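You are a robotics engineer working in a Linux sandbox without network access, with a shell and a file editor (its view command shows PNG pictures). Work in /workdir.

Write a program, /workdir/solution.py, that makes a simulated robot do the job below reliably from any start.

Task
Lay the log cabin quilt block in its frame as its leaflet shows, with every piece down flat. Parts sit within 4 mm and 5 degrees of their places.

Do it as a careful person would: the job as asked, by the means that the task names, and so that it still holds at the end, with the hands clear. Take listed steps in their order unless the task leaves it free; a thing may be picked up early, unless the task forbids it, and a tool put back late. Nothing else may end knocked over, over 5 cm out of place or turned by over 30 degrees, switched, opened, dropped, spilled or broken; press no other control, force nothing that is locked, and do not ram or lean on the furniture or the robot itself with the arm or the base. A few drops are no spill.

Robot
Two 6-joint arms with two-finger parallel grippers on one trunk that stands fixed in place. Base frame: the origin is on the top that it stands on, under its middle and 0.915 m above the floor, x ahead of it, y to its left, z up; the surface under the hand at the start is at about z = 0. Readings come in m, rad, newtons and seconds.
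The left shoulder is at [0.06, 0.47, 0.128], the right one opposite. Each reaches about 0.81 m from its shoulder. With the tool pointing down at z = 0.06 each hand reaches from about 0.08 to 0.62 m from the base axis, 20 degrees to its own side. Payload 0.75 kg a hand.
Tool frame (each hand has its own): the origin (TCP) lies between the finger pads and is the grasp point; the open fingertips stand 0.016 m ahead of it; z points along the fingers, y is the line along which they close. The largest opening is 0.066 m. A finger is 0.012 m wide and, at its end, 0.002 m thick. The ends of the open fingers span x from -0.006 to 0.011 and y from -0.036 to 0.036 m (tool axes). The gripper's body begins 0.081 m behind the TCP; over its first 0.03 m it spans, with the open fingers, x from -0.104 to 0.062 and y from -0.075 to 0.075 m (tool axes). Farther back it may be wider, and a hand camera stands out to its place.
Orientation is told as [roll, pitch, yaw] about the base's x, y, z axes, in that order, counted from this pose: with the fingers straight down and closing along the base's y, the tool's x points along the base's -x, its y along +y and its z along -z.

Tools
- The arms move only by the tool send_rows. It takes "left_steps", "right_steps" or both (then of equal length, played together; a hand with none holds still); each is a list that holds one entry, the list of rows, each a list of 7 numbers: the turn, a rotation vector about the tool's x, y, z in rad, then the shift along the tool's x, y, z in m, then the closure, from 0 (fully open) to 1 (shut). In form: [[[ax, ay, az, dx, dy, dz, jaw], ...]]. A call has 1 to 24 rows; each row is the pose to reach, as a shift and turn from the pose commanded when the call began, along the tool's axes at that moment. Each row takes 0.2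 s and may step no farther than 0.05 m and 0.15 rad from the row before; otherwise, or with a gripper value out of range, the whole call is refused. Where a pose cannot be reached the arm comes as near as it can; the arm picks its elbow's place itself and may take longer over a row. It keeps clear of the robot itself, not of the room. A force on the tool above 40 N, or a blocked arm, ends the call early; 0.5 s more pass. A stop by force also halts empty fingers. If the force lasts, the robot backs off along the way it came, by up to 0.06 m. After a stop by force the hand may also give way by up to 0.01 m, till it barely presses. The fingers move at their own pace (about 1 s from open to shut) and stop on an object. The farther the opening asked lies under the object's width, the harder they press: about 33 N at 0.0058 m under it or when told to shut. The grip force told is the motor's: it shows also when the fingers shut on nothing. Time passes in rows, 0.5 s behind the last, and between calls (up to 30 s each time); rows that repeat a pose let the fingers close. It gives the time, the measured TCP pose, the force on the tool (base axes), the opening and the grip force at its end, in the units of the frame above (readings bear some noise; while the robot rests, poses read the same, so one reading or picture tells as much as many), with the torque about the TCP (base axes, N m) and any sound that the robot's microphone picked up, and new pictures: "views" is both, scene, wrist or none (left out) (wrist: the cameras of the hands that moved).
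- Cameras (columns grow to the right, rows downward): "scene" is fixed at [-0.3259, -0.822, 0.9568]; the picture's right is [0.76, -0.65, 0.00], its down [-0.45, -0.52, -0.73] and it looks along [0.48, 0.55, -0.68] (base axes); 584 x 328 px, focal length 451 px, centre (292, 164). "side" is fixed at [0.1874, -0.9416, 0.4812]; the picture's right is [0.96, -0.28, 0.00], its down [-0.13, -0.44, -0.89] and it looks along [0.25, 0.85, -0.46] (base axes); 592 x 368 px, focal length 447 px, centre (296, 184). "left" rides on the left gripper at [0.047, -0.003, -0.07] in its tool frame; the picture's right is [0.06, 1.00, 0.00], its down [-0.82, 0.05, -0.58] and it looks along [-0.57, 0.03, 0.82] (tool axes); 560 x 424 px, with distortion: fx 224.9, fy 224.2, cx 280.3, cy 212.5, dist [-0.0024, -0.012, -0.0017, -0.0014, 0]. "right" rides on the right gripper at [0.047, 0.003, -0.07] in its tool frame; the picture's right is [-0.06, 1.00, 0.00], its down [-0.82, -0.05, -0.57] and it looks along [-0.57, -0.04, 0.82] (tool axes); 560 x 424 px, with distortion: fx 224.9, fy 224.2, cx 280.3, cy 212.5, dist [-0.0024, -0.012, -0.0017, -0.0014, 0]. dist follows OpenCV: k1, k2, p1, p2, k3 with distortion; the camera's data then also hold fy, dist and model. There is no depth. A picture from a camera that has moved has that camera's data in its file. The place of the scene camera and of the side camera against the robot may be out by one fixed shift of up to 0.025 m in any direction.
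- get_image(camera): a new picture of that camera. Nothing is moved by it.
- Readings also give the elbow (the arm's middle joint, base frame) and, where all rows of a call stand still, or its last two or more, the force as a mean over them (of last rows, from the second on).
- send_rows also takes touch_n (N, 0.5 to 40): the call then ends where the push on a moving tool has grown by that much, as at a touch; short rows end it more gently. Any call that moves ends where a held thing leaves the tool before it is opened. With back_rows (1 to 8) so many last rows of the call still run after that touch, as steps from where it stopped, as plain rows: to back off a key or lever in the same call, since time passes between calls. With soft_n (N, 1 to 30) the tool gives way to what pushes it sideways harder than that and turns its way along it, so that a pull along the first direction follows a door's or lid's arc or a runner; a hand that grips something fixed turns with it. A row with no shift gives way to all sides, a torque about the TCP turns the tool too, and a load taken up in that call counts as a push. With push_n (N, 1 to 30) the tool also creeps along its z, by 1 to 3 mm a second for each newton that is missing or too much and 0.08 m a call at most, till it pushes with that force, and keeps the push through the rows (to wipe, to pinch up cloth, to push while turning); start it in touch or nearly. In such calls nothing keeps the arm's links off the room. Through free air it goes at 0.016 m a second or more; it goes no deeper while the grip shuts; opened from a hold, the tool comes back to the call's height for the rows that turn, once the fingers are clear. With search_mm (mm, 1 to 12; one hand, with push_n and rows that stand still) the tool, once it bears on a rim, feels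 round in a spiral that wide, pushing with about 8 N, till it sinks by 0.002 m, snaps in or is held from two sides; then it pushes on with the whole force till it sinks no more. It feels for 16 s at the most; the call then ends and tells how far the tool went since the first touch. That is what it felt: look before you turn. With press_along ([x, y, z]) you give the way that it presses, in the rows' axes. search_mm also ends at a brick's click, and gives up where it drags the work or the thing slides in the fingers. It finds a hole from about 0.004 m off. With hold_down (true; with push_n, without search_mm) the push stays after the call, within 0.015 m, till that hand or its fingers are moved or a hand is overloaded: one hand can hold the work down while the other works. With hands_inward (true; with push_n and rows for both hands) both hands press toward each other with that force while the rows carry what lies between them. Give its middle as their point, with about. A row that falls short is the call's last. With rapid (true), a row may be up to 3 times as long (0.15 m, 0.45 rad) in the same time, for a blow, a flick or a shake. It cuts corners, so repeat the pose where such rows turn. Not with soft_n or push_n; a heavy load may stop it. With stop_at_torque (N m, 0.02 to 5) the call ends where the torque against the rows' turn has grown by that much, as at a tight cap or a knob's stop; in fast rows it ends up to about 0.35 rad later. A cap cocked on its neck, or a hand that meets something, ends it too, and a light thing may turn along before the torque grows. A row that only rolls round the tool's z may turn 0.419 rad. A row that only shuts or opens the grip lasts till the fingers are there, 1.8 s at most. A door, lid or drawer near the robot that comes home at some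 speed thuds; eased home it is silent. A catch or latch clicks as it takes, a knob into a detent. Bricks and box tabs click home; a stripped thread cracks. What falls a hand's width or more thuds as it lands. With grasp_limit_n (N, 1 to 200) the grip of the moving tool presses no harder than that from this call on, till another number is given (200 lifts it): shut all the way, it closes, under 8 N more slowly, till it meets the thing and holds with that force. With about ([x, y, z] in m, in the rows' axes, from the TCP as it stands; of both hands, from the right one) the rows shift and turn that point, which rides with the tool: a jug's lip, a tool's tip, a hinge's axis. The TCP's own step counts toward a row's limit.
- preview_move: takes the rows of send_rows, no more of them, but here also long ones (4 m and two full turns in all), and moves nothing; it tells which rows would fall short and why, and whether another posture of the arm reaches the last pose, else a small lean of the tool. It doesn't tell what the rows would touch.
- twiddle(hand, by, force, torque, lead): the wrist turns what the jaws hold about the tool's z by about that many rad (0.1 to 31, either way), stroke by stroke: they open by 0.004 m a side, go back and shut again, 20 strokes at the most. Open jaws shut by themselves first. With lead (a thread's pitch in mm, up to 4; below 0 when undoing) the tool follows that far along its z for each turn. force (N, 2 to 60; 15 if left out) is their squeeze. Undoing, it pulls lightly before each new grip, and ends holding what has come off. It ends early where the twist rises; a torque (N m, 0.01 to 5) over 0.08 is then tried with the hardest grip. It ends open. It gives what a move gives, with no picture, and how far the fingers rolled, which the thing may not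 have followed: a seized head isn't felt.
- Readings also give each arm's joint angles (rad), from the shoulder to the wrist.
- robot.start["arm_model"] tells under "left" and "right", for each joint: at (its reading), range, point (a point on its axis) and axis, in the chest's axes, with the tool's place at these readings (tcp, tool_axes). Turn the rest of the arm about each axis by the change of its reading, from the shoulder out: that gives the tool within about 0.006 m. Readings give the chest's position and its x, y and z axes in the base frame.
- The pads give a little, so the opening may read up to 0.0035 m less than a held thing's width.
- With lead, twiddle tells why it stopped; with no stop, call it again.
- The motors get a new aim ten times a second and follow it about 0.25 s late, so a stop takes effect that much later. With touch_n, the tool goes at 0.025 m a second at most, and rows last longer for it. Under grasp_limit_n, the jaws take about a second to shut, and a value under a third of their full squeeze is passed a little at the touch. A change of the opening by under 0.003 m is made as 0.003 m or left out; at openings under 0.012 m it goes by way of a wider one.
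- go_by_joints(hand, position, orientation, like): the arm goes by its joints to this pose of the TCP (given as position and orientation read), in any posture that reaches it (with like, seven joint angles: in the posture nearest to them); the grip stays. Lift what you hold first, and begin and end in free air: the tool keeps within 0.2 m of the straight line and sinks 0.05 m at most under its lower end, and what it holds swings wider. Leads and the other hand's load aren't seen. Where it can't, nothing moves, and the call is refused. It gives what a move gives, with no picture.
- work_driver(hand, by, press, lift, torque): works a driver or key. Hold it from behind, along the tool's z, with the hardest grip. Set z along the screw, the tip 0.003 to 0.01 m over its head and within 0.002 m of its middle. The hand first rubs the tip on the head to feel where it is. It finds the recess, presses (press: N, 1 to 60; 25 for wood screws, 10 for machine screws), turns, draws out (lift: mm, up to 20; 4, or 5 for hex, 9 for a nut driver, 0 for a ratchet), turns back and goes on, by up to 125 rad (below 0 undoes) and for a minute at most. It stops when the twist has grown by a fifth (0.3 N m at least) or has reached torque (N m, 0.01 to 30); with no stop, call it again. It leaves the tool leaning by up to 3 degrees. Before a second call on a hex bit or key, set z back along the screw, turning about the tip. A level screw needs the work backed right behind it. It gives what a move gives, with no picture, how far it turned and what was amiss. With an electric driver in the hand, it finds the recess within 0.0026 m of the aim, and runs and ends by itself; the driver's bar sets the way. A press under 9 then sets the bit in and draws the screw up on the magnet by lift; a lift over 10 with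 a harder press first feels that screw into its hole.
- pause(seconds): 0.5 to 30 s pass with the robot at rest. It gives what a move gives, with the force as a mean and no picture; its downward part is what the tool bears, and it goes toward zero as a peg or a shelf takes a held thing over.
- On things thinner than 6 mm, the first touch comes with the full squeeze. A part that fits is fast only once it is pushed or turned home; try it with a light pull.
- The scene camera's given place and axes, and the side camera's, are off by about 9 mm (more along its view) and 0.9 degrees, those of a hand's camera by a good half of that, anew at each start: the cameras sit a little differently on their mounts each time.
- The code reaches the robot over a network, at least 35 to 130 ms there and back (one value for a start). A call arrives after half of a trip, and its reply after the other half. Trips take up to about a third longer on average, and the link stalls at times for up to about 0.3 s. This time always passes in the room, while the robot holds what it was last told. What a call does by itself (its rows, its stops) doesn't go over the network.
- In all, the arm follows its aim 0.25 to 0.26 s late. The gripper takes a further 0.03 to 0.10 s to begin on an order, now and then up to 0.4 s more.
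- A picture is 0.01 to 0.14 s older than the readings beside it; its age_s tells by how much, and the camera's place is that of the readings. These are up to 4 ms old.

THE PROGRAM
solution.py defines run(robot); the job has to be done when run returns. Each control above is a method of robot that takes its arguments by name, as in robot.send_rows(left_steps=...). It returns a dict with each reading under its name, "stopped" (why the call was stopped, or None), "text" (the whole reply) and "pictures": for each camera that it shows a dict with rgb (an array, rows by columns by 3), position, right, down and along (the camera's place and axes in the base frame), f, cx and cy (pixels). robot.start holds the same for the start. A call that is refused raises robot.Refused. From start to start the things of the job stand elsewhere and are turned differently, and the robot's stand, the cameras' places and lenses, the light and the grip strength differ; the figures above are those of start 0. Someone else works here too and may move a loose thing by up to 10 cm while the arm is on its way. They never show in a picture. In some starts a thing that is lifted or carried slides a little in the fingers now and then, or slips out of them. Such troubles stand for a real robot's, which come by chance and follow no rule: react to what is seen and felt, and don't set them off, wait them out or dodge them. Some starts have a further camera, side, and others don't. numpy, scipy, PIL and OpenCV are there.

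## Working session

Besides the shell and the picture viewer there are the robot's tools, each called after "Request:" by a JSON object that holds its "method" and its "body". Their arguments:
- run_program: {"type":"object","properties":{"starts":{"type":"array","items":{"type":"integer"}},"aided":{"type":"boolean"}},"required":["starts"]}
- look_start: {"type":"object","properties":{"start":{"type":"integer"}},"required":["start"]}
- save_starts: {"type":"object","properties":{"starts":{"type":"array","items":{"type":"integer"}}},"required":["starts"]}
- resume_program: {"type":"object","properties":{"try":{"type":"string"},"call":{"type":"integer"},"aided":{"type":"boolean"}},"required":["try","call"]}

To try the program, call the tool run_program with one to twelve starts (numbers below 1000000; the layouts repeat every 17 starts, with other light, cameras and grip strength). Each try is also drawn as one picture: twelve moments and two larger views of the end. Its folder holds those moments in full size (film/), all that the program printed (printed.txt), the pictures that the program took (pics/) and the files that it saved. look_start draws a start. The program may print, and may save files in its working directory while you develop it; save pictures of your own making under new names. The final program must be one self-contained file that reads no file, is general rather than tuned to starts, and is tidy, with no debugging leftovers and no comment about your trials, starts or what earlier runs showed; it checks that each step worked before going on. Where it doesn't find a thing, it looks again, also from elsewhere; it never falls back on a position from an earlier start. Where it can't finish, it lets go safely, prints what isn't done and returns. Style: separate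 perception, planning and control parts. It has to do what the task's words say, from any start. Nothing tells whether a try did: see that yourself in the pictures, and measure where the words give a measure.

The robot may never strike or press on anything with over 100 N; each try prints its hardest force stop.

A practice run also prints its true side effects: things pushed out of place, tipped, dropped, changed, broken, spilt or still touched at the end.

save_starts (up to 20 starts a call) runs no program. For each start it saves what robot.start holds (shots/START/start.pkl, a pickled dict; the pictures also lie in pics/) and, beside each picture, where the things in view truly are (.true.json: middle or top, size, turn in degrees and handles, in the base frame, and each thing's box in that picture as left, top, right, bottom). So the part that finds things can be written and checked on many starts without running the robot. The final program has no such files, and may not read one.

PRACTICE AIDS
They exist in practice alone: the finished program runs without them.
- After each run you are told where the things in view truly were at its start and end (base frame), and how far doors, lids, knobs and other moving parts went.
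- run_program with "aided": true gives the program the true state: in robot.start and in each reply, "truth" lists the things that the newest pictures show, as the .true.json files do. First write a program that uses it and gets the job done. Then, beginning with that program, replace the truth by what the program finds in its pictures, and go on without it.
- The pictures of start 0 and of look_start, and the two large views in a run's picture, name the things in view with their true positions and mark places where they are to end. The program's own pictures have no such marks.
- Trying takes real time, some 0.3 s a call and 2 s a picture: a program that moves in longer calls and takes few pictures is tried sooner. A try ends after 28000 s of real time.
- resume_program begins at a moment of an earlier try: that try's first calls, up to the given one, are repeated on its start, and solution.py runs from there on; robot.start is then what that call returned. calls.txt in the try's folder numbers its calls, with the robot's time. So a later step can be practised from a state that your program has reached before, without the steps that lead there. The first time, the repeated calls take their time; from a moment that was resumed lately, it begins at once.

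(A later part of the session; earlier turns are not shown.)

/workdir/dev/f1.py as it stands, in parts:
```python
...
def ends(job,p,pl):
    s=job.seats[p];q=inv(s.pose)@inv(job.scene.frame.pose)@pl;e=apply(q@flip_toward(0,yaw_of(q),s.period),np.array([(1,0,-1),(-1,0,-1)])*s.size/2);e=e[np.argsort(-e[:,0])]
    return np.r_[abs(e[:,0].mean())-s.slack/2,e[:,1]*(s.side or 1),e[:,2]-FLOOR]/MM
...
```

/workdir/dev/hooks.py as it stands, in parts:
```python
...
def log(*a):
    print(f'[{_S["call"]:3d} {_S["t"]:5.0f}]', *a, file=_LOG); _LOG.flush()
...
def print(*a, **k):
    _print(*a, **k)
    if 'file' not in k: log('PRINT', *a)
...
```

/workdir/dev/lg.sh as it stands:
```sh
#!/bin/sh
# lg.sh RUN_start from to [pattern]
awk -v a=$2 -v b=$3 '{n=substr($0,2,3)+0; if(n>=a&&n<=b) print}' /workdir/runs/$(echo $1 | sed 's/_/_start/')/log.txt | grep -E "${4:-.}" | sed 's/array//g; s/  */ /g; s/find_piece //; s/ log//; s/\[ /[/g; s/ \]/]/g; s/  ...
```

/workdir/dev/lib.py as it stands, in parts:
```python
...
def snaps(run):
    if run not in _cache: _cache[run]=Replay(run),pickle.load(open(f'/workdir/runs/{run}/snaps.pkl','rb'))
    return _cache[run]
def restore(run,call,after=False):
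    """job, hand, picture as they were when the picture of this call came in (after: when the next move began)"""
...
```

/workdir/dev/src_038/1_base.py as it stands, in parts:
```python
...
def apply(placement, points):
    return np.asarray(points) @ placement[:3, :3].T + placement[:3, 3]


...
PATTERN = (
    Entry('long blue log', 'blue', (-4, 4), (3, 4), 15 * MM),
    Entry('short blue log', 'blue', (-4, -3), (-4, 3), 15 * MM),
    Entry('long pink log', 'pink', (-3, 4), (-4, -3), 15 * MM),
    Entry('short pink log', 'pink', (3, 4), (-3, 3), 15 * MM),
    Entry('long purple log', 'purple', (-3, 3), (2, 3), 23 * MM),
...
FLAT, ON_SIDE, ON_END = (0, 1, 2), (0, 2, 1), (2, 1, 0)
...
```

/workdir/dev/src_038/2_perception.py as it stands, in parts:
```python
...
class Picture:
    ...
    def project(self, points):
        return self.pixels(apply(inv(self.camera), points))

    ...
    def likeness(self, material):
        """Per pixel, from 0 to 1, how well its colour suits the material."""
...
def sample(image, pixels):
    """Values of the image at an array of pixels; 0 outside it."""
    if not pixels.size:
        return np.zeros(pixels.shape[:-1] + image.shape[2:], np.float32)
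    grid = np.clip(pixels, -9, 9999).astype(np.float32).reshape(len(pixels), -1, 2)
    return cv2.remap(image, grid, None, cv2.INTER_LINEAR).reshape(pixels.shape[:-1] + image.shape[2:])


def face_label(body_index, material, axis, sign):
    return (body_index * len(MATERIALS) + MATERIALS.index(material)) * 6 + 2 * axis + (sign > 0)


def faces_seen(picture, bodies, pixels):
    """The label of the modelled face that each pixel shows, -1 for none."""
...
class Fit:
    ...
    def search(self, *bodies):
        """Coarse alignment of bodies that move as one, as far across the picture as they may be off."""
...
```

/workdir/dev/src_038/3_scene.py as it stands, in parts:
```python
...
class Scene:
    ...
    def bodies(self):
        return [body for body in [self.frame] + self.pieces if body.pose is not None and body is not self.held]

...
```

```bash
cd /workdir; export OMP_NUM_THREADS=1; W=170 dev/lg.sh 039_316 330 420 "cream|SEARCH|Mishap" | head -60
```

```text
[333 581] INSERT right long cream
[340 594] PUSH_OUT right long cream
[346 600] CHECK right long cream
[348 602] print long cream top [0.95] [-0.5 -0.1 -0.6 0.1 0.3 -0.1]
[348 602] SEARCH short cream
[350 606] find_anyhow e0 short cream 0 0
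[352 621] find_anyhow e0 short cream 1.1341244675200266 (([224.7, -57.1, 36.2]), ([-0.1, 3.4, 2.]), 'frame', 'SIDE', 0)
[354 632] find_on_tray e1 short cream 0 0
[354 632] find_anyhow e1 short cream 1.216609404079877 (([214.5, -56.7, 56.4]), ([6.8, 11.1, 2.7]), 'frame', 'END', 0)
[354 632] PICK right short cream
[356 640] print short cream other [0.55, 0.65] [-8.4 -6.1 0.9 -0.5 26.2 -4.4]
[358 643] print short cream other [0.36, 0.7] [25.9 -3.7 -0.3 -0.4 5.6 -1.6]
[358 643] REACH_DOWN right short cream
[363 653] PRINT Mishap: the short cream is not in the fingers.
[364 654] SEARCH short cream
[366 657] find_anyhow e0 short cream 1.19800220082663 (([219.1, -61., 66.9]), ([-1.3, -9.9, -0.]), 'frame', 'END', 0)
[368 667] find_on_tray e1 short cream 0 0
[368 667] find_anyhow e1 short cream 0 0
[370 676] find_anyhow e0 short cream 1.001120850658606 (([475.9, -302.2, 35.5]), ([1.9, -41.5, 4.2]), 0)
[372 691] find_on_tray e1 short cream 0 0
[372 691] find_anyhow e1 short cream 0 0
[374 700] find_anyhow e0 short cream 1.2865205296520585 (([221.2, -57., 50.1]), ([-6.9, -31.9, -1.3]), 'frame', '', 0)
[376 712] find_on_tray e1 short cream 0 0
[376 712] find_anyhow e1 short cream 1.0780640504750918 (([217.8, -60., 55.2]), ([1.2, -1.8, 1.9]), 'frame', 'SIDE', 0)
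[376 712] PICK right short cream
[378 720] print short cream other [0.69, 0.58] [0.3 -0.9 -1.2 0. -1.9 -0.9]
[380 723] print short cream other [0.33, 0.53] None
[380 723] follow short cream False L349 e0.58 c0.35 ends[0.0, 0.2] rel [-0.3 -0. -0.3 -0. 0.3 0.1] chi 0.9 at [218.5 -60.8 54.3] 0.8
[380 723] PRINT Mishap: the short cream is not where it was.
[380 723] SEARCH short cream
[382 726] find_anyhow e0 short cream 1.2579927613867665 (([218.1, -57., 46.5]), ([-2.7, -6.1, -1.4]), 'frame', '', 0)
[384 738] find_on_tray e1 short cream 0 0
[384 738] find_anyhow e1 short cream 0 0
[386 748] find_anyhow e0 short cream 0.892512585182544 (([350.4, -11.5, 39.1]), ([-14.8, -17.5, 19.7]), '', 'END', 0)
[388 765] find_on_tray e1 short cream 0 0
[388 765] find_anyhow e1 short cream 0 0
[390 774] find_anyhow e0 short cream 1.1956720002982435 (([208.5, -56., 69.4]), ([0.7, -2.2, 2.3]), 'frame', 'END', 0)
[392 785] find_on_tray e1 short cream 0 0
[392 785] find_anyhow e1 short cream 0 0
[394 793] find_anyhow e0 short cream 0.9638899340471242 (([439.9, -68.9, 42.8]), ([3.8, -3.2, 3.3]), '', 'END', 0)
[396 804] find_on_tray e1 short cream 0 0
[396 804] find_anyhow e1 short cream 0 0
[398 813] find_anyhow e0 short cream 0.9035275801497528 (([215.1, -57.4, 46.5]), ([-11.7, -1.6, 0.]), 'frame', 'SIDE', 0)
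[400 825] find_on_tray e1 short cream 0 0
[400 825] find_anyhow e1 short cream 1.2310412395578398 (([220.4, -57.3, 43.6]), ([-4.2, -10.6, -0.8]), 'frame', '', 0)
[400 825] PICK right short cream
[402 832] print short cream top [0.72, 0.55] [1.4 0.2 -0.7 0.1 0.5 -0.4]
[404 836] print short cream top [0.12, 0.53] None
[404 836] follow short cream False L321 e0.42 c0.53 ends[0.0, 0.23] rel [0.5 -0.6 0. 0.2 0.1 0.2] chi 1.1 at [221.6 -56.8 42.9] -0.9
[404 836] PRINT Mishap: the short cream is not where it was.
[404 836] SEARCH short cream
[406 839] find_anyhow e0 short cream 1.1632288860507893 (([208.3, -57.8, 75.1]), ([4.4, -0.8, -1.]), 'frame', 'END', 1)
[408 849] find_on_tray e1 short cream 0 0
[408 849] find_anyhow e1 short cream 0 0
[410 858] find_anyhow e0 short cream 0.8754251801290831 (([345.3, -25.9, 51.3]), ([-14.5, -17.9, 17.9]), '', 'END', 1)
[412 873] find_on_tray e1 short cream 0 0
[412 873] find_anyhow e1 short cream 0 0
[414 882] find_anyhow e0 short cream 1.141230134848326 (([222.1, -58.4, 43.1]), ([-5.4, 0.3, 1.3]), 'frame', 'SIDE', 1)
[416 894] find_on_tray e1 short cream 0 0
[416 894] find_anyhow e1 short cream 0 0
```

```bash
cd /workdir; sed -n 200,250p src/1_base.py; cat dev/k5.py; cat dev/hooks.py | head -120
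```

```text
        self.footing = None         # the place on its tray where it lay at first
        self.trace = None           # where it was before it got lost
        self.print = None           # what the face that is up looks like
        self.top = None             # and the face that belongs up
        self.tumbles = 0            # how often it may have rolled since that face was last seen
        self.snags = 0              # how often in a row the fingers did not get it where it lies
        self.retaken = False        # it once did not show in the fingers as expected

    @property
    def size(self):
        return self.shape.take(self.posture)

    @property
    def boxes(self):
        return [Box(np.zeros(3), self.size / 2, self.colour)]

    @property
    def period(self):
        """The turn about z that leaves it as it was."""
        return np.pi / 2 if self.size[0] == self.size[1] else np.pi

    @property
    def overturned(self):
        """The face opposite its top will do if it is too flat to tip, or after a whole round of turning."""
        return self.posture != FLAT or (0 < self.tumbles < 5 and self.shape[1] < 1.5 * self.shape[2])

    def lose(self):
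        self.trace, self.pose, self.on_frame = self.pose, None, False
        self.tumbles += self.top is not None

    def points(self, count=2):
        """A lattice of points through it, in its own axes; by default its corners."""
        return (np.indices((count, 2, 2)).reshape(3, -1).T / (count - 1, 1, 1) - 0.5) * self.size

    def freedom(self, along, across, up, tilt):
        """A spread, from how many millimetres the middle may shift and the ends may rise."""
        half = self.size[0] / 2
        return np.array([along, across, up, tilt / max(half, 0.05), tilt / half, across / half]) * MM


class Chain:
    """The kinematics of one arm, from the robot's own model."""

    JOINTS = [0, 1, 3, 4, 5, 6]
    STRAIGHTEST_ELBOW = 0.5

    def __init__(self, start, side):
        model, chest = start['arm_model'][side], np.asarray(start['chest position'])
        self.side = side
        self.rest = np.array(model['at'])[self.JOINTS]
        self.points = np.array(model['point'])[self.JOINTS] + chest
# close look with the logged glimpse:  run:call:piece:tumbles:x:y:yaw
exec(open('/workdir/dev/k2.py').read().split('ims=[]')[0])
for a in sys.argv[1:]:
    run,c,name,tb,x,y,yaw=a.split(':');run=run.replace('_','_start')
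    job,h,pic=restore(run,int(c));sc=job.scene;p=sc.pieces[int(name)];t=time.time();p.tumbles=int(tb)
    p.pose=None; g=level((float(x)*MM,float(y)*MM,.02),float(yaw)*DEG)
    if sc.by_frame(g): print('frame',sc.follow_frame(pic))
    f=sc.find_on_tray(pic,p,1,g); print(a,'tray',f and rp(p.pose)); FITS.clear()
    f=sc.find_anyhow(pic,p,1,.8,g);print('   any',len(FITS),'%.1fs'%(time.time()-t),f and (rp(p.pose),p.posture))
    for r,q in sorted(FITS,key=lambda x:-x[0].merit)[:2]: print('      %.2f e%.2f c%.2f L%.0f'%(r.merit,r.edges,r.colour,r.length),np.array(r.ends),rp(q))


# ---------------- development hooks ----------------
import sys as _sys, pickle as _pickle, time as _time, os as _os, traceback as _tb
np.set_printoptions(suppress=True, linewidth=200, precision=1)
_LOG = open('log.txt', 'w'); _S = dict(n=0, call=0, t=0, job=None, replies=[]); _ims = []
def log(*a):
    print(f'[{_S["call"]:3d} {_S["t"]:5.0f}]', *a, file=_LOG); _LOG.flush()
_print = print
def print(*a, **k):
    _print(*a, **k)
    if 'file' not in k: log('PRINT', *a)
_U = np.array([MM] * 3 + [DEG] * 3)
def _draw(pic, bodies, measured=None, z=1.5, text=''):
    im = np.clip(pic.rgb[..., ::-1] * (.7 + .3 * pic.clear[..., None]), 0, 255).astype(np.uint8)
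    im = cv2.resize(im, None, fx=z, fy=z, interpolation=cv2.INTER_CUBIC)
    e = Edges(pic, bodies, measured or bodies)
    if len(e.point):
        o, s = e.offsets(2)
        for p, a, b, al in zip(e.pixel, o, s, e.alone):
            c = ((0, 255, 0) if al else (255, 255, 0)) if abs(a) < (1 if al else 2) and b > 9 else (0, 0, 255)
            cv2.circle(im, tuple(np.int32((p + .5) * z * 16 - 8).tolist()), int(z * 10), c, -1, cv2.LINE_AA, 4)
    im = np.ascontiguousarray(im[::-1, ::-1]); cv2.putText(im, text, (5, 18), 0, .55, (0, 255, 255), 1, cv2.LINE_AA)
    return im
def _save(pic, bodies, text, measured=None):
    _os.makedirs('ov', exist_ok=True); _S['n'] += 1
    cv2.imwrite(f'ov/{_S["call"]:03d}_{_S["n"]:03d}.jpg', _draw(pic, bodies, measured, text=f'{_S["call"]} {text}'), [1, 85])
def _wrap(cls, name):
    def deco(f):
        old = getattr(cls, name); setattr(cls, name, lambda *a, **k: f(old, *a, **k))
    return deco
_sup = []
@_wrap(Fit, 'support')
def _(old, s, *b):
    r = old(s, *b); _sup[:] = [f'L{r.length:.0f} e{r.edges:.2f} c{r.colour:.2f} ends{[round(float(x),2) for x in r.ends]}', s]
    return r
@_wrap(Fit, 'conclude')
def _(old, s, ok):
    body = s.measured[0]; y = s.root @ s.moved
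    a = inv(s.first[body]) @ s.picture.calibration._tool(s.picture.angles, s.first[s.picture.calibration]); b = inv(body.pose) @ s.picture.tool
    log('  follow', body.name, ok, _sup[0], 'rel', difference(b, a) / _U, 'chi %.1f' % norm(s.moved), 'at', body.pose[:3, 3] / MM, round(yaw_of(body.pose) / DEG, 1))
    _save(s.picture, s.bodies, f'{"" if ok else "FAILED "}follow {body.name} {_sup[0]}', s.measured)
    return old(s, ok)
_match = []
@_wrap(Print, '_settle')
def _(old, s, *a):
    r = old(s, *a); _match.append(round(float(r[0]), 2)); return r
@_wrap(Print, 'locate')
def _(old, s, pic, guess):
    _match.clear(); r = old(s, pic, guess); sc = _S['job'].scene
    if sc.held is None:
        piece = next(p for p in sc.pieces if s in (p.print, p.top))
        log('  print', piece.name, 'top' if s is piece.top else 'other', _match, None if r is None else difference(inv(guess) @ r, pose()) / _U)
        if r is not None: keep, piece.pose = piece.pose, r; _save(pic, sc.bodies(), f'print {_match}', [piece]); piece.pose = keep
    return r
@_wrap(Job, '__init__')
def _(old, s, robot): old(s, robot); _S['job'] = s
@_wrap(Scene, 'follow_held')
def _(old, s, pic, grip):
    clear = pic.clear.copy(); _sup[:] = ['']; r = old(s, pic, grip)
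    nominal = inv(shift(z=s.held.size[2] / 2 + FINGERTIP) @ FINGERS_DOWN)
    log('  held', _match, _sup[0], None if r is None else difference(inv(nominal) @ r, pose()) / _U, 'SLID %.1f' % ((r[2, 3] - grip[2, 3]) / MM) if r is not None and abs(r[2, 3] - grip[2, 3]) > 1e-3 else '')
    after, pic.clear = pic.clear, clear; _save(pic, s.bodies() + [s.held], f'held {r is not None} {_match} {_sup[0]}', [s.held]); pic.clear = after
    return r
@_wrap(Scene, 'shows')
def _(old, s, pic, piece):
    r = old(s, pic, piece); log('  shows', piece.name, r); return r
@_wrap(Scene, 'find_frame')
def _(old, s, pic):
    r = old(s, pic); log('  find_frame', r, _sup[:1], s.frame.pose is not None and (s.frame.pose[:2, 3] / MM, round(yaw_of(s.frame.pose) / DEG, 1)))
    r or _save(pic, s.bodies(), f'find_frame {r}'); return r
for _n in ('find_on_tray', 'find_anyhow'):
    def _mk(n):
        @_wrap(Scene, n)
        def _(old, s, pic, piece, *a, **k):
            r = old(s, pic, piece, *a, **k)
            if r or k.get('ends') != 2:
                log('  find_piece', n, {'ends': k.get('ends')}, piece.name, r, r and (piece.pose[:3, 3] / MM, Rotation.from_matrix(piece.pose[:3, :3]).as_euler('xyz') / DEG, 'frame' * int(piece.on_frame), '' if piece.posture == FLAT else 'SIDE' if piece.posture == ON_SIDE else 'END', piece.tumbles))
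                _save(pic, s.bodies(), f'{n} {piece.name} {r}')
            return r
    _mk(_n)
@_wrap(Arm, 'move')
def _(old, s, *goals, **k):
    c = _S['call']
    old(s, *goals, **k)
    log('  move', s.side[0], goals[-1][:3, 3] / MM, round(yaw_of(goals[-1] @ FINGERS_DOWN) / DEG), 'miss', difference(s.tool, goals[-1]) / _U, 'calls', _S['call'] - c, 'op', round(s.opening / MM, 1))
@_wrap(Seat, 'misfit')
def _(old, s, placement):
    r = old(s, placement)
    if _sys._getframe(2).f_code.co_name == 'ease': return r
    q = inv(s.pose) @ placement; e = apply(q @ flip_toward(0, yaw_of(q), s.period), np.array([(1, 0, -1), (-1, 0, -1)]) * s.size / 2); e = e[np.argsort(-e[:, 0])]
    log('  MISFIT along %.1f' % (e[:, 0].mean() / MM), 'outward', e[:, 1] * (s.side or 1) / MM, 'up', (e[:, 2] - FLOOR) / MM); return r
@_wrap(HandCamera, 'calibrate')
def _(old, s, replies):
    m = s.mount; r = old(s, replies); log('  mount', s.side, r, difference(s.mount, m) / _U); return r
for _n in [n for n in ('pick', 'insert', 'hand_on', 'check', 'search', 'let_go', 'inspect', 'nudge', 'push_out', 'survey', 'set_down', 'turn_over', 'give_up_hold', 'drag', 'reach_down') if hasattr(Job, n)]:
    def _mk(n):
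        @_wrap(Job, n)
        def _(old, s, *a, **k):
            log(n.upper(), *[x.name if hasattr(x, 'name') else x.arm.side for x in a if isinstance(x, (Piece, Hand))]); return old(s, *a, **k)
    _mk(_n)
class _Spy:
    def __init__(s, robot): s._r = robot; s.start = robot.start; s.Refused = robot.Refused
    def __getattr__(s, n):
        f = getattr(s._r, n)
        def g(**k):
            r = f(**k); _S['call'] += 1; _S['t'] = r.get('t', _S['t'])
            if r.get('stopped') or 'sound' in r['text'] or 'heard' in r['text']: log('REPLY', r['stopped'], [l for l in r['text'].split('\n') if not l.startswith(('left_', 'right_', 'chest'))])
            _S['replies'].append((n, {**r, 'pictures': {c: {a: b for a, b in p.items() if a != 'rgb'} for c, p in r['pictures'].items()}}))
            return r
        return g
_run = run
def run(robot):
    t0 = _time.process_time()
    try: _run(_Spy(robot))
    except Exception: log(_tb.format_exc()); raise
    finally:
        _pickle.dump((robot.start, _S['replies']), open('replies.pkl', 'wb')); log('cpu', round(_time.process_time() - t0))
@_wrap(Arm, 'settle')
def _(old, s, goal, within):
```

```bash
cd /workdir; export OMP_NUM_THREADS=1; cat > dev/p1.py <<'EOF'
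exec(open('/workdir/dev/lib.py').read())
import re
for d in sorted(glob.glob('/workdir/runs/*/snaps.pkl')):
    run=d.split('/')[-2]
    if run[:3] not in ('037','039'): continue
    lines=open(f'/workdir/runs/{run}/log.txt').read().split('\n'); rb,ss=snaps(run)
    for l in lines:
        m=re.match(r'\[\s*(\d+) .*\]\s+(?:find_piece (find_\w+) \{.ends.: [12]\}|(follow)) (long|short) cream log (1\.\d+|0\.\d+|True)',l)
        if not m: continue
        c=int(m[1]); i=10+(m[4]=='short')
        if (c,True) not in ss: continue
        job,h,pic=restore(run,c,True); sc=job.scene; p=sc.pieces[i]
        if p.pose is None or sc.held is p: continue
        mm=re.search(r"'(SIDE|END)'",l)
        if mm: p.posture=ON_SIDE if mm[1]=='SIDE' else ON_END
        px=pic.project(apply(p.pose,(np.mgrid[-0.4:0.4:9j,-0.3:0.3:3j,0.5:1].reshape(3,-1).T*p.size)))
        px=px[sample(pic.clear,px)>.99]
        if len(px)<4: continue
        hsv=sample(pic._hsv,px)
        print(run,c,m[2] or m[3],m[4],m[5][:4],'frame' if p.on_frame else '     ','hsv',np.median(hsv,0),'s25/75',np.percentile(hsv[:,1],[25,75]),'tinted %.2f'%sample(pic.tinted,px).mean(),'like %.2f'%sample(pic.likeness('cream'),px).mean(),flush=True)
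EOF
python3 dev/p1.py
```

```text
037_start200 215 find_on_tray long True       hsv [59.313  0.033  1.088] s25/75 [0.031 0.036] tinted 0.00 like 1.00
037_start200 336 follow long True       hsv [59.192  0.037  1.228] s25/75 [0.021 0.051] tinted 0.00 like 1.00
037_start200 360 find_on_tray short True       hsv [62.623  0.039  1.103] s25/75 [0.037 0.044] tinted 0.00 like 1.00
037_start200 362 follow short True       hsv [60.013  0.038  1.114] s25/75 [0.036 0.051] tinted 0.00 like 1.00
037_start200 394 find_anyhow short True frame hsv [0.    0.    1.115] s25/75 [0.   0.04] tinted 0.00 like 1.00
037_start200 412 find_anyhow short True       hsv [0.    0.    1.142] s25/75 [0. 0.] tinted 0.00 like 1.00
037_start200 430 find_on_tray short True       hsv [48.468  0.064  1.087] s25/75 [0.033 0.091] tinted 0.10 like 0.95
037_start201 11 find_on_tray long True       hsv [23.183  0.     1.093] s25/75 [0.    0.002] tinted 0.00 like 1.00
037_start201 19 find_on_tray short True       hsv [64.932  0.037  1.068] s25/75 [0.035 0.042] tinted 0.00 like 1.00
037_start201 407 find_on_tray long True       hsv [60.     0.031  1.166] s25/75 [0.028 0.033] tinted 0.00 like 1.00
037_start201 495 follow long True       hsv [60.     0.032  1.19 ] s25/75 [0.03  0.048] tinted 0.00 like 1.00
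037_start201 519 find_on_tray short True       hsv [60.     0.031  1.12 ] s25/75 [0.027 0.036] tinted 0.00 like 1.00
037_start201 521 follow short True       hsv [54.112  0.056  1.095] s25/75 [0.039 0.067] tinted 0.00 like 1.00
037_start202 11 find_on_tray long True       hsv [78.019  0.033  1.095] s25/75 [0.029 0.037] tinted 0.00 like 1.00
037_start202 19 find_on_tray short True       hsv [0.   0.   1.11] s25/75 [0. 0.] tinted 0.00 like 1.00
037_start203 11 find_on_tray long True       hsv [60.     0.021  1.126] s25/75 [0.019 0.023] tinted 0.00 like 1.00
037_start203 19 find_on_tray short True       hsv [60.     0.031  1.083] s25/75 [0.029 0.036] tinted 0.00 like 1.00
037_start203 332 follow long True       hsv [60.     0.026  1.162] s25/75 [0.023 0.04 ] tinted 0.00 like 1.00
037_start203 356 follow short True       hsv [60.     0.035  1.158] s25/75 [0.032 0.051] tinted 0.00 like 1.00
037_start203 400 find_anyhow short True frame hsv [54.291  0.061  1.066] s25/75 [0.045 0.086] tinted 0.15 like 0.99
037_start204 11 find_on_tray long True       hsv [24.96   0.001  1.083] s25/75 [0.    0.005] tinted 0.00 like 1.00
037_start204 19 find_on_tray short True       hsv [55.723  0.044  1.083] s25/75 [0.041 0.048] tinted 0.00 like 1.00
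037_start204 350 follow long True       hsv [77.157  0.034  1.181] s25/75 [0.031 0.045] tinted 0.00 like 1.00
037_start204 374 follow short True       hsv [60.984  0.039  1.148] s25/75 [0.036 0.044] tinted 0.00 like 1.00
037_start205 11 find_on_tray long True       hsv [60.159  0.036  1.083] s25/75 [0.033 0.041] tinted 0.00 like 1.00
037_start205 19 find_on_tray short True       hsv [54.921  0.04   1.113] s25/75 [0.036 0.045] tinted 0.00 like 1.00
037_start205 370 find_on_tray long True       hsv [60.     0.037  1.139] s25/75 [0.035 0.038] tinted 0.00 like 1.00
037_start205 447 follow long True       hsv [58.09   0.04   1.211] s25/75 [0.037 0.049] tinted 0.00 like 1.00
037_start205 463 find_anyhow long True frame hsv [58.958  0.036  1.155] s25/75 [0.033 0.061] tinted 0.00 like 1.00
037_start205 489 find_on_tray short True       hsv [60.     0.026  1.141] s25/75 [0.021 0.035] tinted 0.00 like 1.00
037_start205 491 follow short True       hsv [56.403  0.041  1.171] s25/75 [0.036 0.048] tinted 0.00 like 1.00
037_start205 532 find_on_tray short True       hsv [50.923  0.074  1.159] s25/75 [0.062 0.08 ] tinted 0.01 like 1.00
037_start205 532 find_anyhow short True       hsv [50.923  0.074  1.159] s25/75 [0.062 0.08 ] tinted 0.01 like 1.00
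037_start205 551 find_anyhow short True       hsv [54.11   0.061  1.129] s25/75 [0.023 0.073] tinted 0.01 like 1.00
037_start205 570 find_on_tray short True       hsv [49.015  0.066  1.089] s25/75 [0.051 0.073] tinted 0.06 like 0.98
037_start206 11 find_on_tray long True       hsv [68.735  0.036  1.086] s25/75 [0.034 0.038] tinted 0.00 like 1.00
037_start206 19 find_on_tray short True       hsv [63.033  0.039  1.058] s25/75 [0.037 0.045] tinted 0.00 like 1.00
037_start206 63 find_on_tray short True       hsv [61.154  0.039  1.093] s25/75 [0.038 0.048] tinted 0.00 like 1.00
037_start206 211 find_on_tray long True       hsv [60.     0.037  1.093] s25/75 [0.034 0.04 ] tinted 0.00 like 1.00
037_start206 319 find_on_tray long True       hsv [64.015  0.037  1.105] s25/75 [0.035 0.04 ] tinted 0.00 like 1.00
037_start206 376 find_on_tray long True       hsv [60.677  0.033  1.113] s25/75 [0.029 0.037] tinted 0.00 like 1.00
037_start206 411 find_on_tray long True       hsv [56.135  0.052  1.072] s25/75 [0.047 0.057] tinted 0.00 like 1.00
037_start206 444 find_on_tray long True       hsv [55.603  0.051  1.077] s25/75 [0.045 0.056] tinted 0.00 like 1.00
037_start206 550 follow long True       hsv [63.35   0.043  1.139] s25/75 [0.039 0.05 ] tinted 0.00 like 1.00
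037_start206 574 follow short True       hsv [54.876  0.057  1.141] s25/75 [0.043 0.068] tinted 0.00 like 1.00
037_start206 605 find_anyhow short True frame hsv [52.994  0.07   1.029] s25/75 [0.052 0.076] tinted 0.01 like 1.00
037_start206 623 find_anyhow short True       hsv [67.098  0.04   1.12 ] s25/75 [0.037 0.042] tinted 0.00 like 1.00
037_start206 641 find_on_tray short True       hsv [52.219  0.074  1.03 ] s25/75 [0.055 0.086] tinted 0.12 like 0.95
037_start207 387 find_on_tray long True       hsv [60.104  0.024  1.124] s25/75 [0.022 0.027] tinted 0.00 like 1.00
037_start207 440 follow long True       hsv [0.    0.    1.184] s25/75 [0.    0.003] tinted 0.00 like 1.00
037_start207 464 find_on_tray short True       hsv [80.896  0.028  1.08 ] s25/75 [0.026 0.034] tinted 0.00 like 1.00
037_start207 466 follow short True       hsv [71.816  0.029  1.125] s25/75 [0.027 0.042] tinted 0.00 like 1.00
037_start207 486 find_on_tray short True       hsv [79.049  0.028  1.133] s25/75 [0.026 0.032] tinted 0.00 like 1.00
037_start209 447 find_on_tray long True       hsv [60.     0.04   1.156] s25/75 [0.036 0.05 ] tinted 0.00 like 1.00
037_start209 473 find_on_tray short True       hsv [60.     0.033  1.154] s25/75 [0.03  0.038] tinted 0.00 like 1.00
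037_start209 475 follow short True       hsv [66.673  0.038  1.115] s25/75 [0.037 0.045] tinted 0.00 like 1.00
037_start82 11 find_on_tray long True       hsv [63.504  0.042  1.126] s25/75 [0.041 0.044] tinted 0.00 like 1.00
037_start82 19 find_on_tray short True       hsv [56.743  0.036  1.169] s25/75 [0.006 0.048] tinted 0.00 like 1.00
037_start82 421 follow long True       hsv [60.208  0.044  1.127] s25/75 [0.042 0.061] tinted 0.01 like 1.00
037_start82 438 find_anyhow long True       hsv [55.486  0.057  1.196] s25/75 [0.05  0.076] tinted 0.02 like 0.99
037_start82 464 follow short True       hsv [58.037  0.053  1.085] s25/75 [0.031 0.062] tinted 0.03 like 0.97
039_start300 19 find_on_tray long 1.24       hsv [74.737  0.033  1.086] s25/75 [0.028 0.043] tinted 0.00 like 0.78
039_start300 326 follow long True       hsv [66.229  0.043  1.067] s25/75 [0.032 0.074] tinted 0.16 like 0.86
039_start300 361 find_on_tray short 1.49       hsv [60.036  0.044  1.107] s25/75 [0.038 0.053] tinted 0.00 like 1.00
039_start300 378 find_on_tray long 1.43       hsv [86.067  0.027  1.148] s25/75 [0.024 0.029] tinted 0.00 like 1.00
039_start300 378 find_anyhow long 1.48       hsv [86.067  0.027  1.148] s25/75 [0.024 0.029] tinted 0.00 like 1.00
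039_start300 386 find_on_tray long 1.47       hsv [90.634  0.027  1.127] s25/75 [0.025 0.035] tinted 0.00 like 1.00
039_start300 386 find_anyhow long 1.48       hsv [90.634  0.027  1.127] s25/75 [0.025 0.035] tinted 0.00 like 1.00
039_start300 394 find_on_tray long 1.45       hsv [86.143  0.027  1.136] s25/75 [0.024 0.034] tinted 0.00 like 0.98
039_start300 402 find_on_tray long 1.45       hsv [88.507  0.027  1.138] s25/75 [0.024 0.032] tinted 0.00 like 0.98
039_start300 410 find_on_tray long 1.49       hsv [80.659  0.029  1.133] s25/75 [0.025 0.036] tinted 0.00 like 1.00
039_start300 410 find_anyhow long 1.49       hsv [80.659  0.029  1.133] s25/75 [0.025 0.036] tinted 0.00 like 1.00
039_start300 418 find_on_tray long 1.47       hsv [86.214  0.027  1.137] s25/75 [0.024 0.033] tinted 0.00 like 1.00
039_start300 418 find_anyhow long 1.48       hsv [86.214  0.027  1.137] s25/75 [0.024 0.033] tinted 0.00 like 1.00
039_start300 426 find_on_tray long 1.46       hsv [80.532  0.029  1.129] s25/75 [0.026 0.036] tinted 0.00 like 1.00
039_start300 426 find_anyhow long 1.47       hsv [80.532  0.029  1.129] s25/75 [0.026 0.036] tinted 0.00 like 1.00
039_start300 444 find_anyhow long 1.39       hsv [65.876  0.041  1.05 ] s25/75 [0.037 0.066] tinted 0.04 like 0.64
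039_start300 456 find_anyhow long 1.37       hsv [63.907  0.04   1.047] s25/75 [0.037 0.061] tinted 0.02 like 0.65
039_start300 469 find_anyhow long 1.38       hsv [64.079  0.038  1.054] s25/75 [0.035 0.063] tinted 0.04 like 0.63
039_start300 491 find_anyhow long 1.35       hsv [65.182  0.04   1.058] s25/75 [0.036 0.06 ] tinted 0.02 like 0.65
039_start316 11 find_on_tray long 1.34       hsv [90.909  0.028  1.102] s25/75 [0.026 0.03 ] tinted 0.00 like 1.00
039_start316 228 find_on_tray long 1.47       hsv [81.376  0.028  1.121] s25/75 [0.026 0.033] tinted 0.00 like 1.00
039_start316 326 follow long True       hsv [69.947  0.036  1.147] s25/75 [0.033 0.05 ] tinted 0.00 like 1.00
039_start316 354 find_anyhow short 1.21 frame hsv [38.357  0.266  0.914] s25/75 [0.241 0.295] tinted 1.00 like 0.69
039_start316 376 find_anyhow short 1.07 frame hsv [37.583  0.271  0.901] s25/75 [0.251 0.31 ] tinted 1.00 like 0.64
039_start316 400 find_anyhow short 1.23 frame hsv [36.839  0.265  0.892] s25/75 [0.248 0.275] tinted 1.00 like 0.80
039_start316 424 find_anyhow short 1.27 frame hsv [37.742  0.256  0.894] s25/75 [0.231 0.271] tinted 1.00 like 0.76
039_start316 448 find_anyhow short 1.21 frame hsv [37.353  0.277  0.918] s25/75 [0.252 0.29 ] tinted 1.00 like 0.66
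039_start316 467 find_anyhow short 1.24 frame hsv [38.171  0.265  0.92 ] s25/75 [0.25  0.275] tinted 1.00 like 0.66
039_start316 492 find_anyhow short 1.18 frame hsv [37.573  0.268  0.9  ] s25/75 [0.25  0.278] tinted 1.00 like 0.76
039_start316 511 find_anyhow short 1.28 frame hsv [37.716  0.265  0.9  ] s25/75 [0.254 0.279] tinted 1.00 like 0.76
039_start316 533 find_anyhow short 1.17 frame hsv [37.487  0.273  0.904] s25/75 [0.258 0.289] tinted 1.00 like 0.73
039_start316 595 find_on_tray short 1.46       hsv [58.168  0.007  1.171] s25/75 [0.    0.035] tinted 0.00 like 1.00
039_start316 595 find_anyhow short 1.47       hsv [58.168  0.007  1.171] s25/75 [0.    0.035] tinted 0.00 like 1.00
039_start316 603 follow short True       hsv [54.332  0.065  1.118] s25/75 [0.057 0.077] tinted 0.02 like 0.99
039_start316 620 find_anyhow short 1.39       hsv [60.     0.03   1.108] s25/75 [0.028 0.033] tinted 0.00 like 1.00
039_start316 638 find_on_tray short 1.49       hsv [60.     0.029  1.144] s25/75 [0.026 0.032] tinted 0.00 like 1.00
039_start316 638 find_anyhow short 1.49       hsv [60.     0.029  1.144] s25/75 [0.026 0.032] tinted 0.00 like 1.00
039_start316 656 find_anyhow short 1.39       hsv [81.7    0.029  1.086] s25/75 [0.027 0.033] tinted 0.00 like 1.00
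039_start316 674 find_anyhow short 1.38       hsv [60.     0.031  1.161] s25/75 [0.029 0.034] tinted 0.00 like 1.00
039_start316 692 find_anyhow short 1.39       hsv [74.728  0.032  1.072] s25/75 [0.029 0.036] tinted 0.00 like 1.00
039_start316 710 find_on_tray short 1.49       hsv [84.346  0.028  1.093] s25/75 [0.027 0.034] tinted 0.00 like 1.00
039_start316 710 find_anyhow short 1.49       hsv [84.346  0.028  1.093] s25/75 [0.027 0.034] tinted 0.00 like 1.00
039_start317 19 find_on_tray long 1.31       hsv [57.729  0.02   1.127] s25/75 [0.003 0.052] tinted 0.00 like 0.79
039_start317 308 follow long True       hsv [59.917  0.044  1.088] s25/75 [0.035 0.083] tinted 0.18 like 0.83
039_start317 329 find_on_tray short 1.49       hsv [70.04   0.032  1.112] s25/75 [0.023 0.038] tinted 0.00 like 1.00
039_start317 356 find_on_tray long 1.45       hsv [60.     0.013  1.202] s25/75 [0.009 0.03 ] tinted 0.00 like 1.00
039_start317 364 find_on_tray long 1.47       hsv [60.     0.027  1.191] s25/75 [0.025 0.029] tinted 0.00 like 0.98
039_start317 372 find_on_tray long 1.47       hsv [60.     0.021  1.204] s25/75 [0.013 0.031] tinted 0.00 like 1.00
039_start317 380 find_on_tray long 1.48       hsv [79.996  0.026  1.142] s25/75 [0.024 0.034] tinted 0.00 like 1.00
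039_start317 412 find_on_tray long 1.48       hsv [59.647  0.046  1.061] s25/75 [0.034 0.063] tinted 0.00 like 1.00
039_start317 412 find_anyhow long 1.48       hsv [59.647  0.046  1.061] s25/75 [0.034 0.063] tinted 0.00 like 1.00
039_start317 431 find_anyhow long 1.38       hsv [55.074  0.052  1.065] s25/75 [0.031 0.06 ] tinted 0.00 like 1.00
039_start317 445 find_anyhow long 1.37       hsv [55.614  0.052  1.058] s25/75 [0.033 0.061] tinted 0.00 like 1.00
039_start317 458 find_anyhow long 1.39       hsv [57.979  0.049  1.065] s25/75 [0.031 0.062] tinted 0.00 like 1.00
039_start317 472 find_anyhow long 1.38       hsv [74.328  0.063  1.039] s25/75 [0.034 0.075] tinted 0.00 like 0.67
039_start317 491 find_anyhow long 1.39       hsv [56.748  0.054  1.059] s25/75 [0.032 0.062] tinted 0.00 like 1.00
```

```bash
cd /workdir; export OMP_NUM_THREADS=1; cat > dev/p2.py <<'EOF'
exec(open('/workdir/dev/lib.py').read())
import re,collections
names=[e.name for e in PATTERN]; res=collections.defaultdict(list)
for d in sorted(glob.glob('/workdir/runs/*/snaps.pkl')):
    run=d.split('/')[-2]
    if run[:3] not in ('037','039'): continue
    lines=open(f'/workdir/runs/{run}/log.txt').read().split('\n'); rb,ss=snaps(run); last=None
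    for l in lines:
        m=re.match(r'\[\s*(\d+) .*\]\s+(?:find_piece (find_\w+) \{.ends.: [12]\}|(follow)) ((?:long|short) \w+ log|red hearth square) (1\.\d+|0\.\d+|True)',l)
        if not m: continue
        c=int(m[1]); i=names.index(m[4])
        if (c,True) not in ss: continue
        if last!=c: job,h,pic=restore(run,c,True); last=c
        sc=job.scene; p=sc.pieces[i]
        if p.pose is None or sc.held is p: continue
        mm=re.search(r"'(SIDE|END)'",l)
        if mm: p.posture=ON_SIDE if mm[1]=='SIDE' else ON_END
        px=pic.project(apply(p.pose,(np.mgrid[-0.4:0.4:9j,-0.3:0.3:3j,0.5:1].reshape(3,-1).T*p.size)))
        b=sc.bodies()
        mine=faces_seen(pic,b,px)==face_label(b.index(p),p.colour,2,1)
        px=px[mine&(sample(pic.clear,px)>.99)]
        if len(px)<4: continue
        res[p.colour].append((round(float(sample(pic.likeness(p.colour),px).mean()),2),run[:3]+run[9:],c,(m[2] or m[3])[-4:],round(float(sample(pic.tinted,px).mean()),2)))
for k,v in res.items(): print(k,len(v),sorted(v)[:9], 'min tint',sorted(x[-1] for x in v)[:3],'max',max(x[-1] for x in v))
EOF
python3 dev/p2.py
```

```text
purple 75 [(0.73, '037202', 277, 'yhow', 1.0), (0.85, '039317', 187, 'llow', 0.94), (0.87, '037201', 247, 'llow', 0.96), (0.87, '037204', 233, 'llow', 0.95), (0.87, '037207', 201, 'llow', 0.96), (0.87, '039316', 205, 'llow', 0.96), (0.88, '037200', 217, 'llow', 0.96), (0.88, '039300', 192, 'llow', 0.97), (0.89, '037200', 215, 'tray', 0.96)] min tint [0.94, 0.95, 0.96] max 1.0
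yellow 60 [(0.97, '037201', 369, 'llow', 1.0), (0.97, '039300', 243, 'llow', 1.0), (0.98, '037200', 263, 'llow', 1.0), (0.98, '037206', 307, 'llow', 1.0), (0.98, '03782', 325, 'tray', 1.0), (0.99, '037203', 262, 'llow', 1.0), (0.99, '037204', 279, 'llow', 1.0), (0.99, '037205', 329, 'llow', 1.0), (0.99, '037206', 211, 'tray', 1.0)] min tint [1.0, 1.0, 1.0] max 1.0
green 88 [(0.84, '037201', 472, 'llow', 0.87), (0.84, '037207', 373, 'llow', 0.89), (0.84, '039316', 302, 'llow', 0.88), (0.85, '037203', 309, 'llow', 0.89), (0.85, '037204', 326, 'llow', 0.89), (0.85, '037206', 527, 'llow', 0.89), (0.85, '039317', 283, 'llow', 0.89), (0.86, '037200', 313, 'llow', 0.89), (0.86, '037205', 399, 'llow', 0.91)] min tint [0.87, 0.88, 0.89] max 1.0
red 34 [(0.85, '037204', 432, 'yhow', 1.0), (0.89, '037207', 11, 'tray', 1.0), (0.89, '037207', 285, 'tray', 1.0), (0.89, '037207', 371, 'tray', 1.0), (0.9, '039317', 11, 'tray', 1.0), (0.91, '037203', 432, 'llow', 1.0), (0.91, '037204', 415, 'llow', 1.0), (0.91, '037206', 668, 'llow', 1.0), (0.91, '037207', 518, 'llow', 1.0)] min tint [1.0, 1.0, 1.0] max 1.0
blue 69 [(0.76, '037205', 55, 'llow', 0.9), (0.82, '037205', 38, 'yhow', 1.0), (0.96, '037209', 51, 'tray', 1.0), (0.96, '037209', 51, 'yhow', 1.0), (0.96, '039300', 21, 'llow', 1.0), (0.96, '039317', 21, 'llow', 1.0), (0.97, '037204', 83, 'yhow', 1.0), (0.97, '037207', 50, 'llow', 1.0), (0.97, '037209', 21, 'llow', 1.0)] min tint [0.9, 1.0, 1.0] max 1.0
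pink 72 [(0.84, '03782', 19, 'tray', 0.0), (0.91, '037202', 19, 'tray', 0.0), (0.92, '03782', 19, 'tray', 0.0), (0.96, '037201', 85, 'llow', 0.6), (0.96, '039316', 83, 'llow', 0.24), (0.97, '037201', 116, 'yhow', 0.05), (0.97, '037202', 19, 'tray', 0.18), (0.97, '037204', 142, 'yhow', 0.11), (0.97, '039317', 85, 'llow', 0.4)] min tint [0.0, 0.0, 0.0] max 0.94
cream 117 [(0.63, '039300', 469, 'yhow', 0.04), (0.64, '039300', 444, 'yhow', 0.04), (0.64, '039316', 376, 'yhow', 1.0), (0.65, '039300', 456, 'yhow', 0.02), (0.65, '039300', 491, 'yhow', 0.02), (0.66, '039316', 448, 'yhow', 1.0), (0.66, '039316', 467, 'yhow', 1.0), (0.67, '039317', 472, 'yhow', 0.0), (0.69, '039316', 354, 'yhow', 1.0)] min tint [0.0, 0.0, 0.0] max 1.0
```

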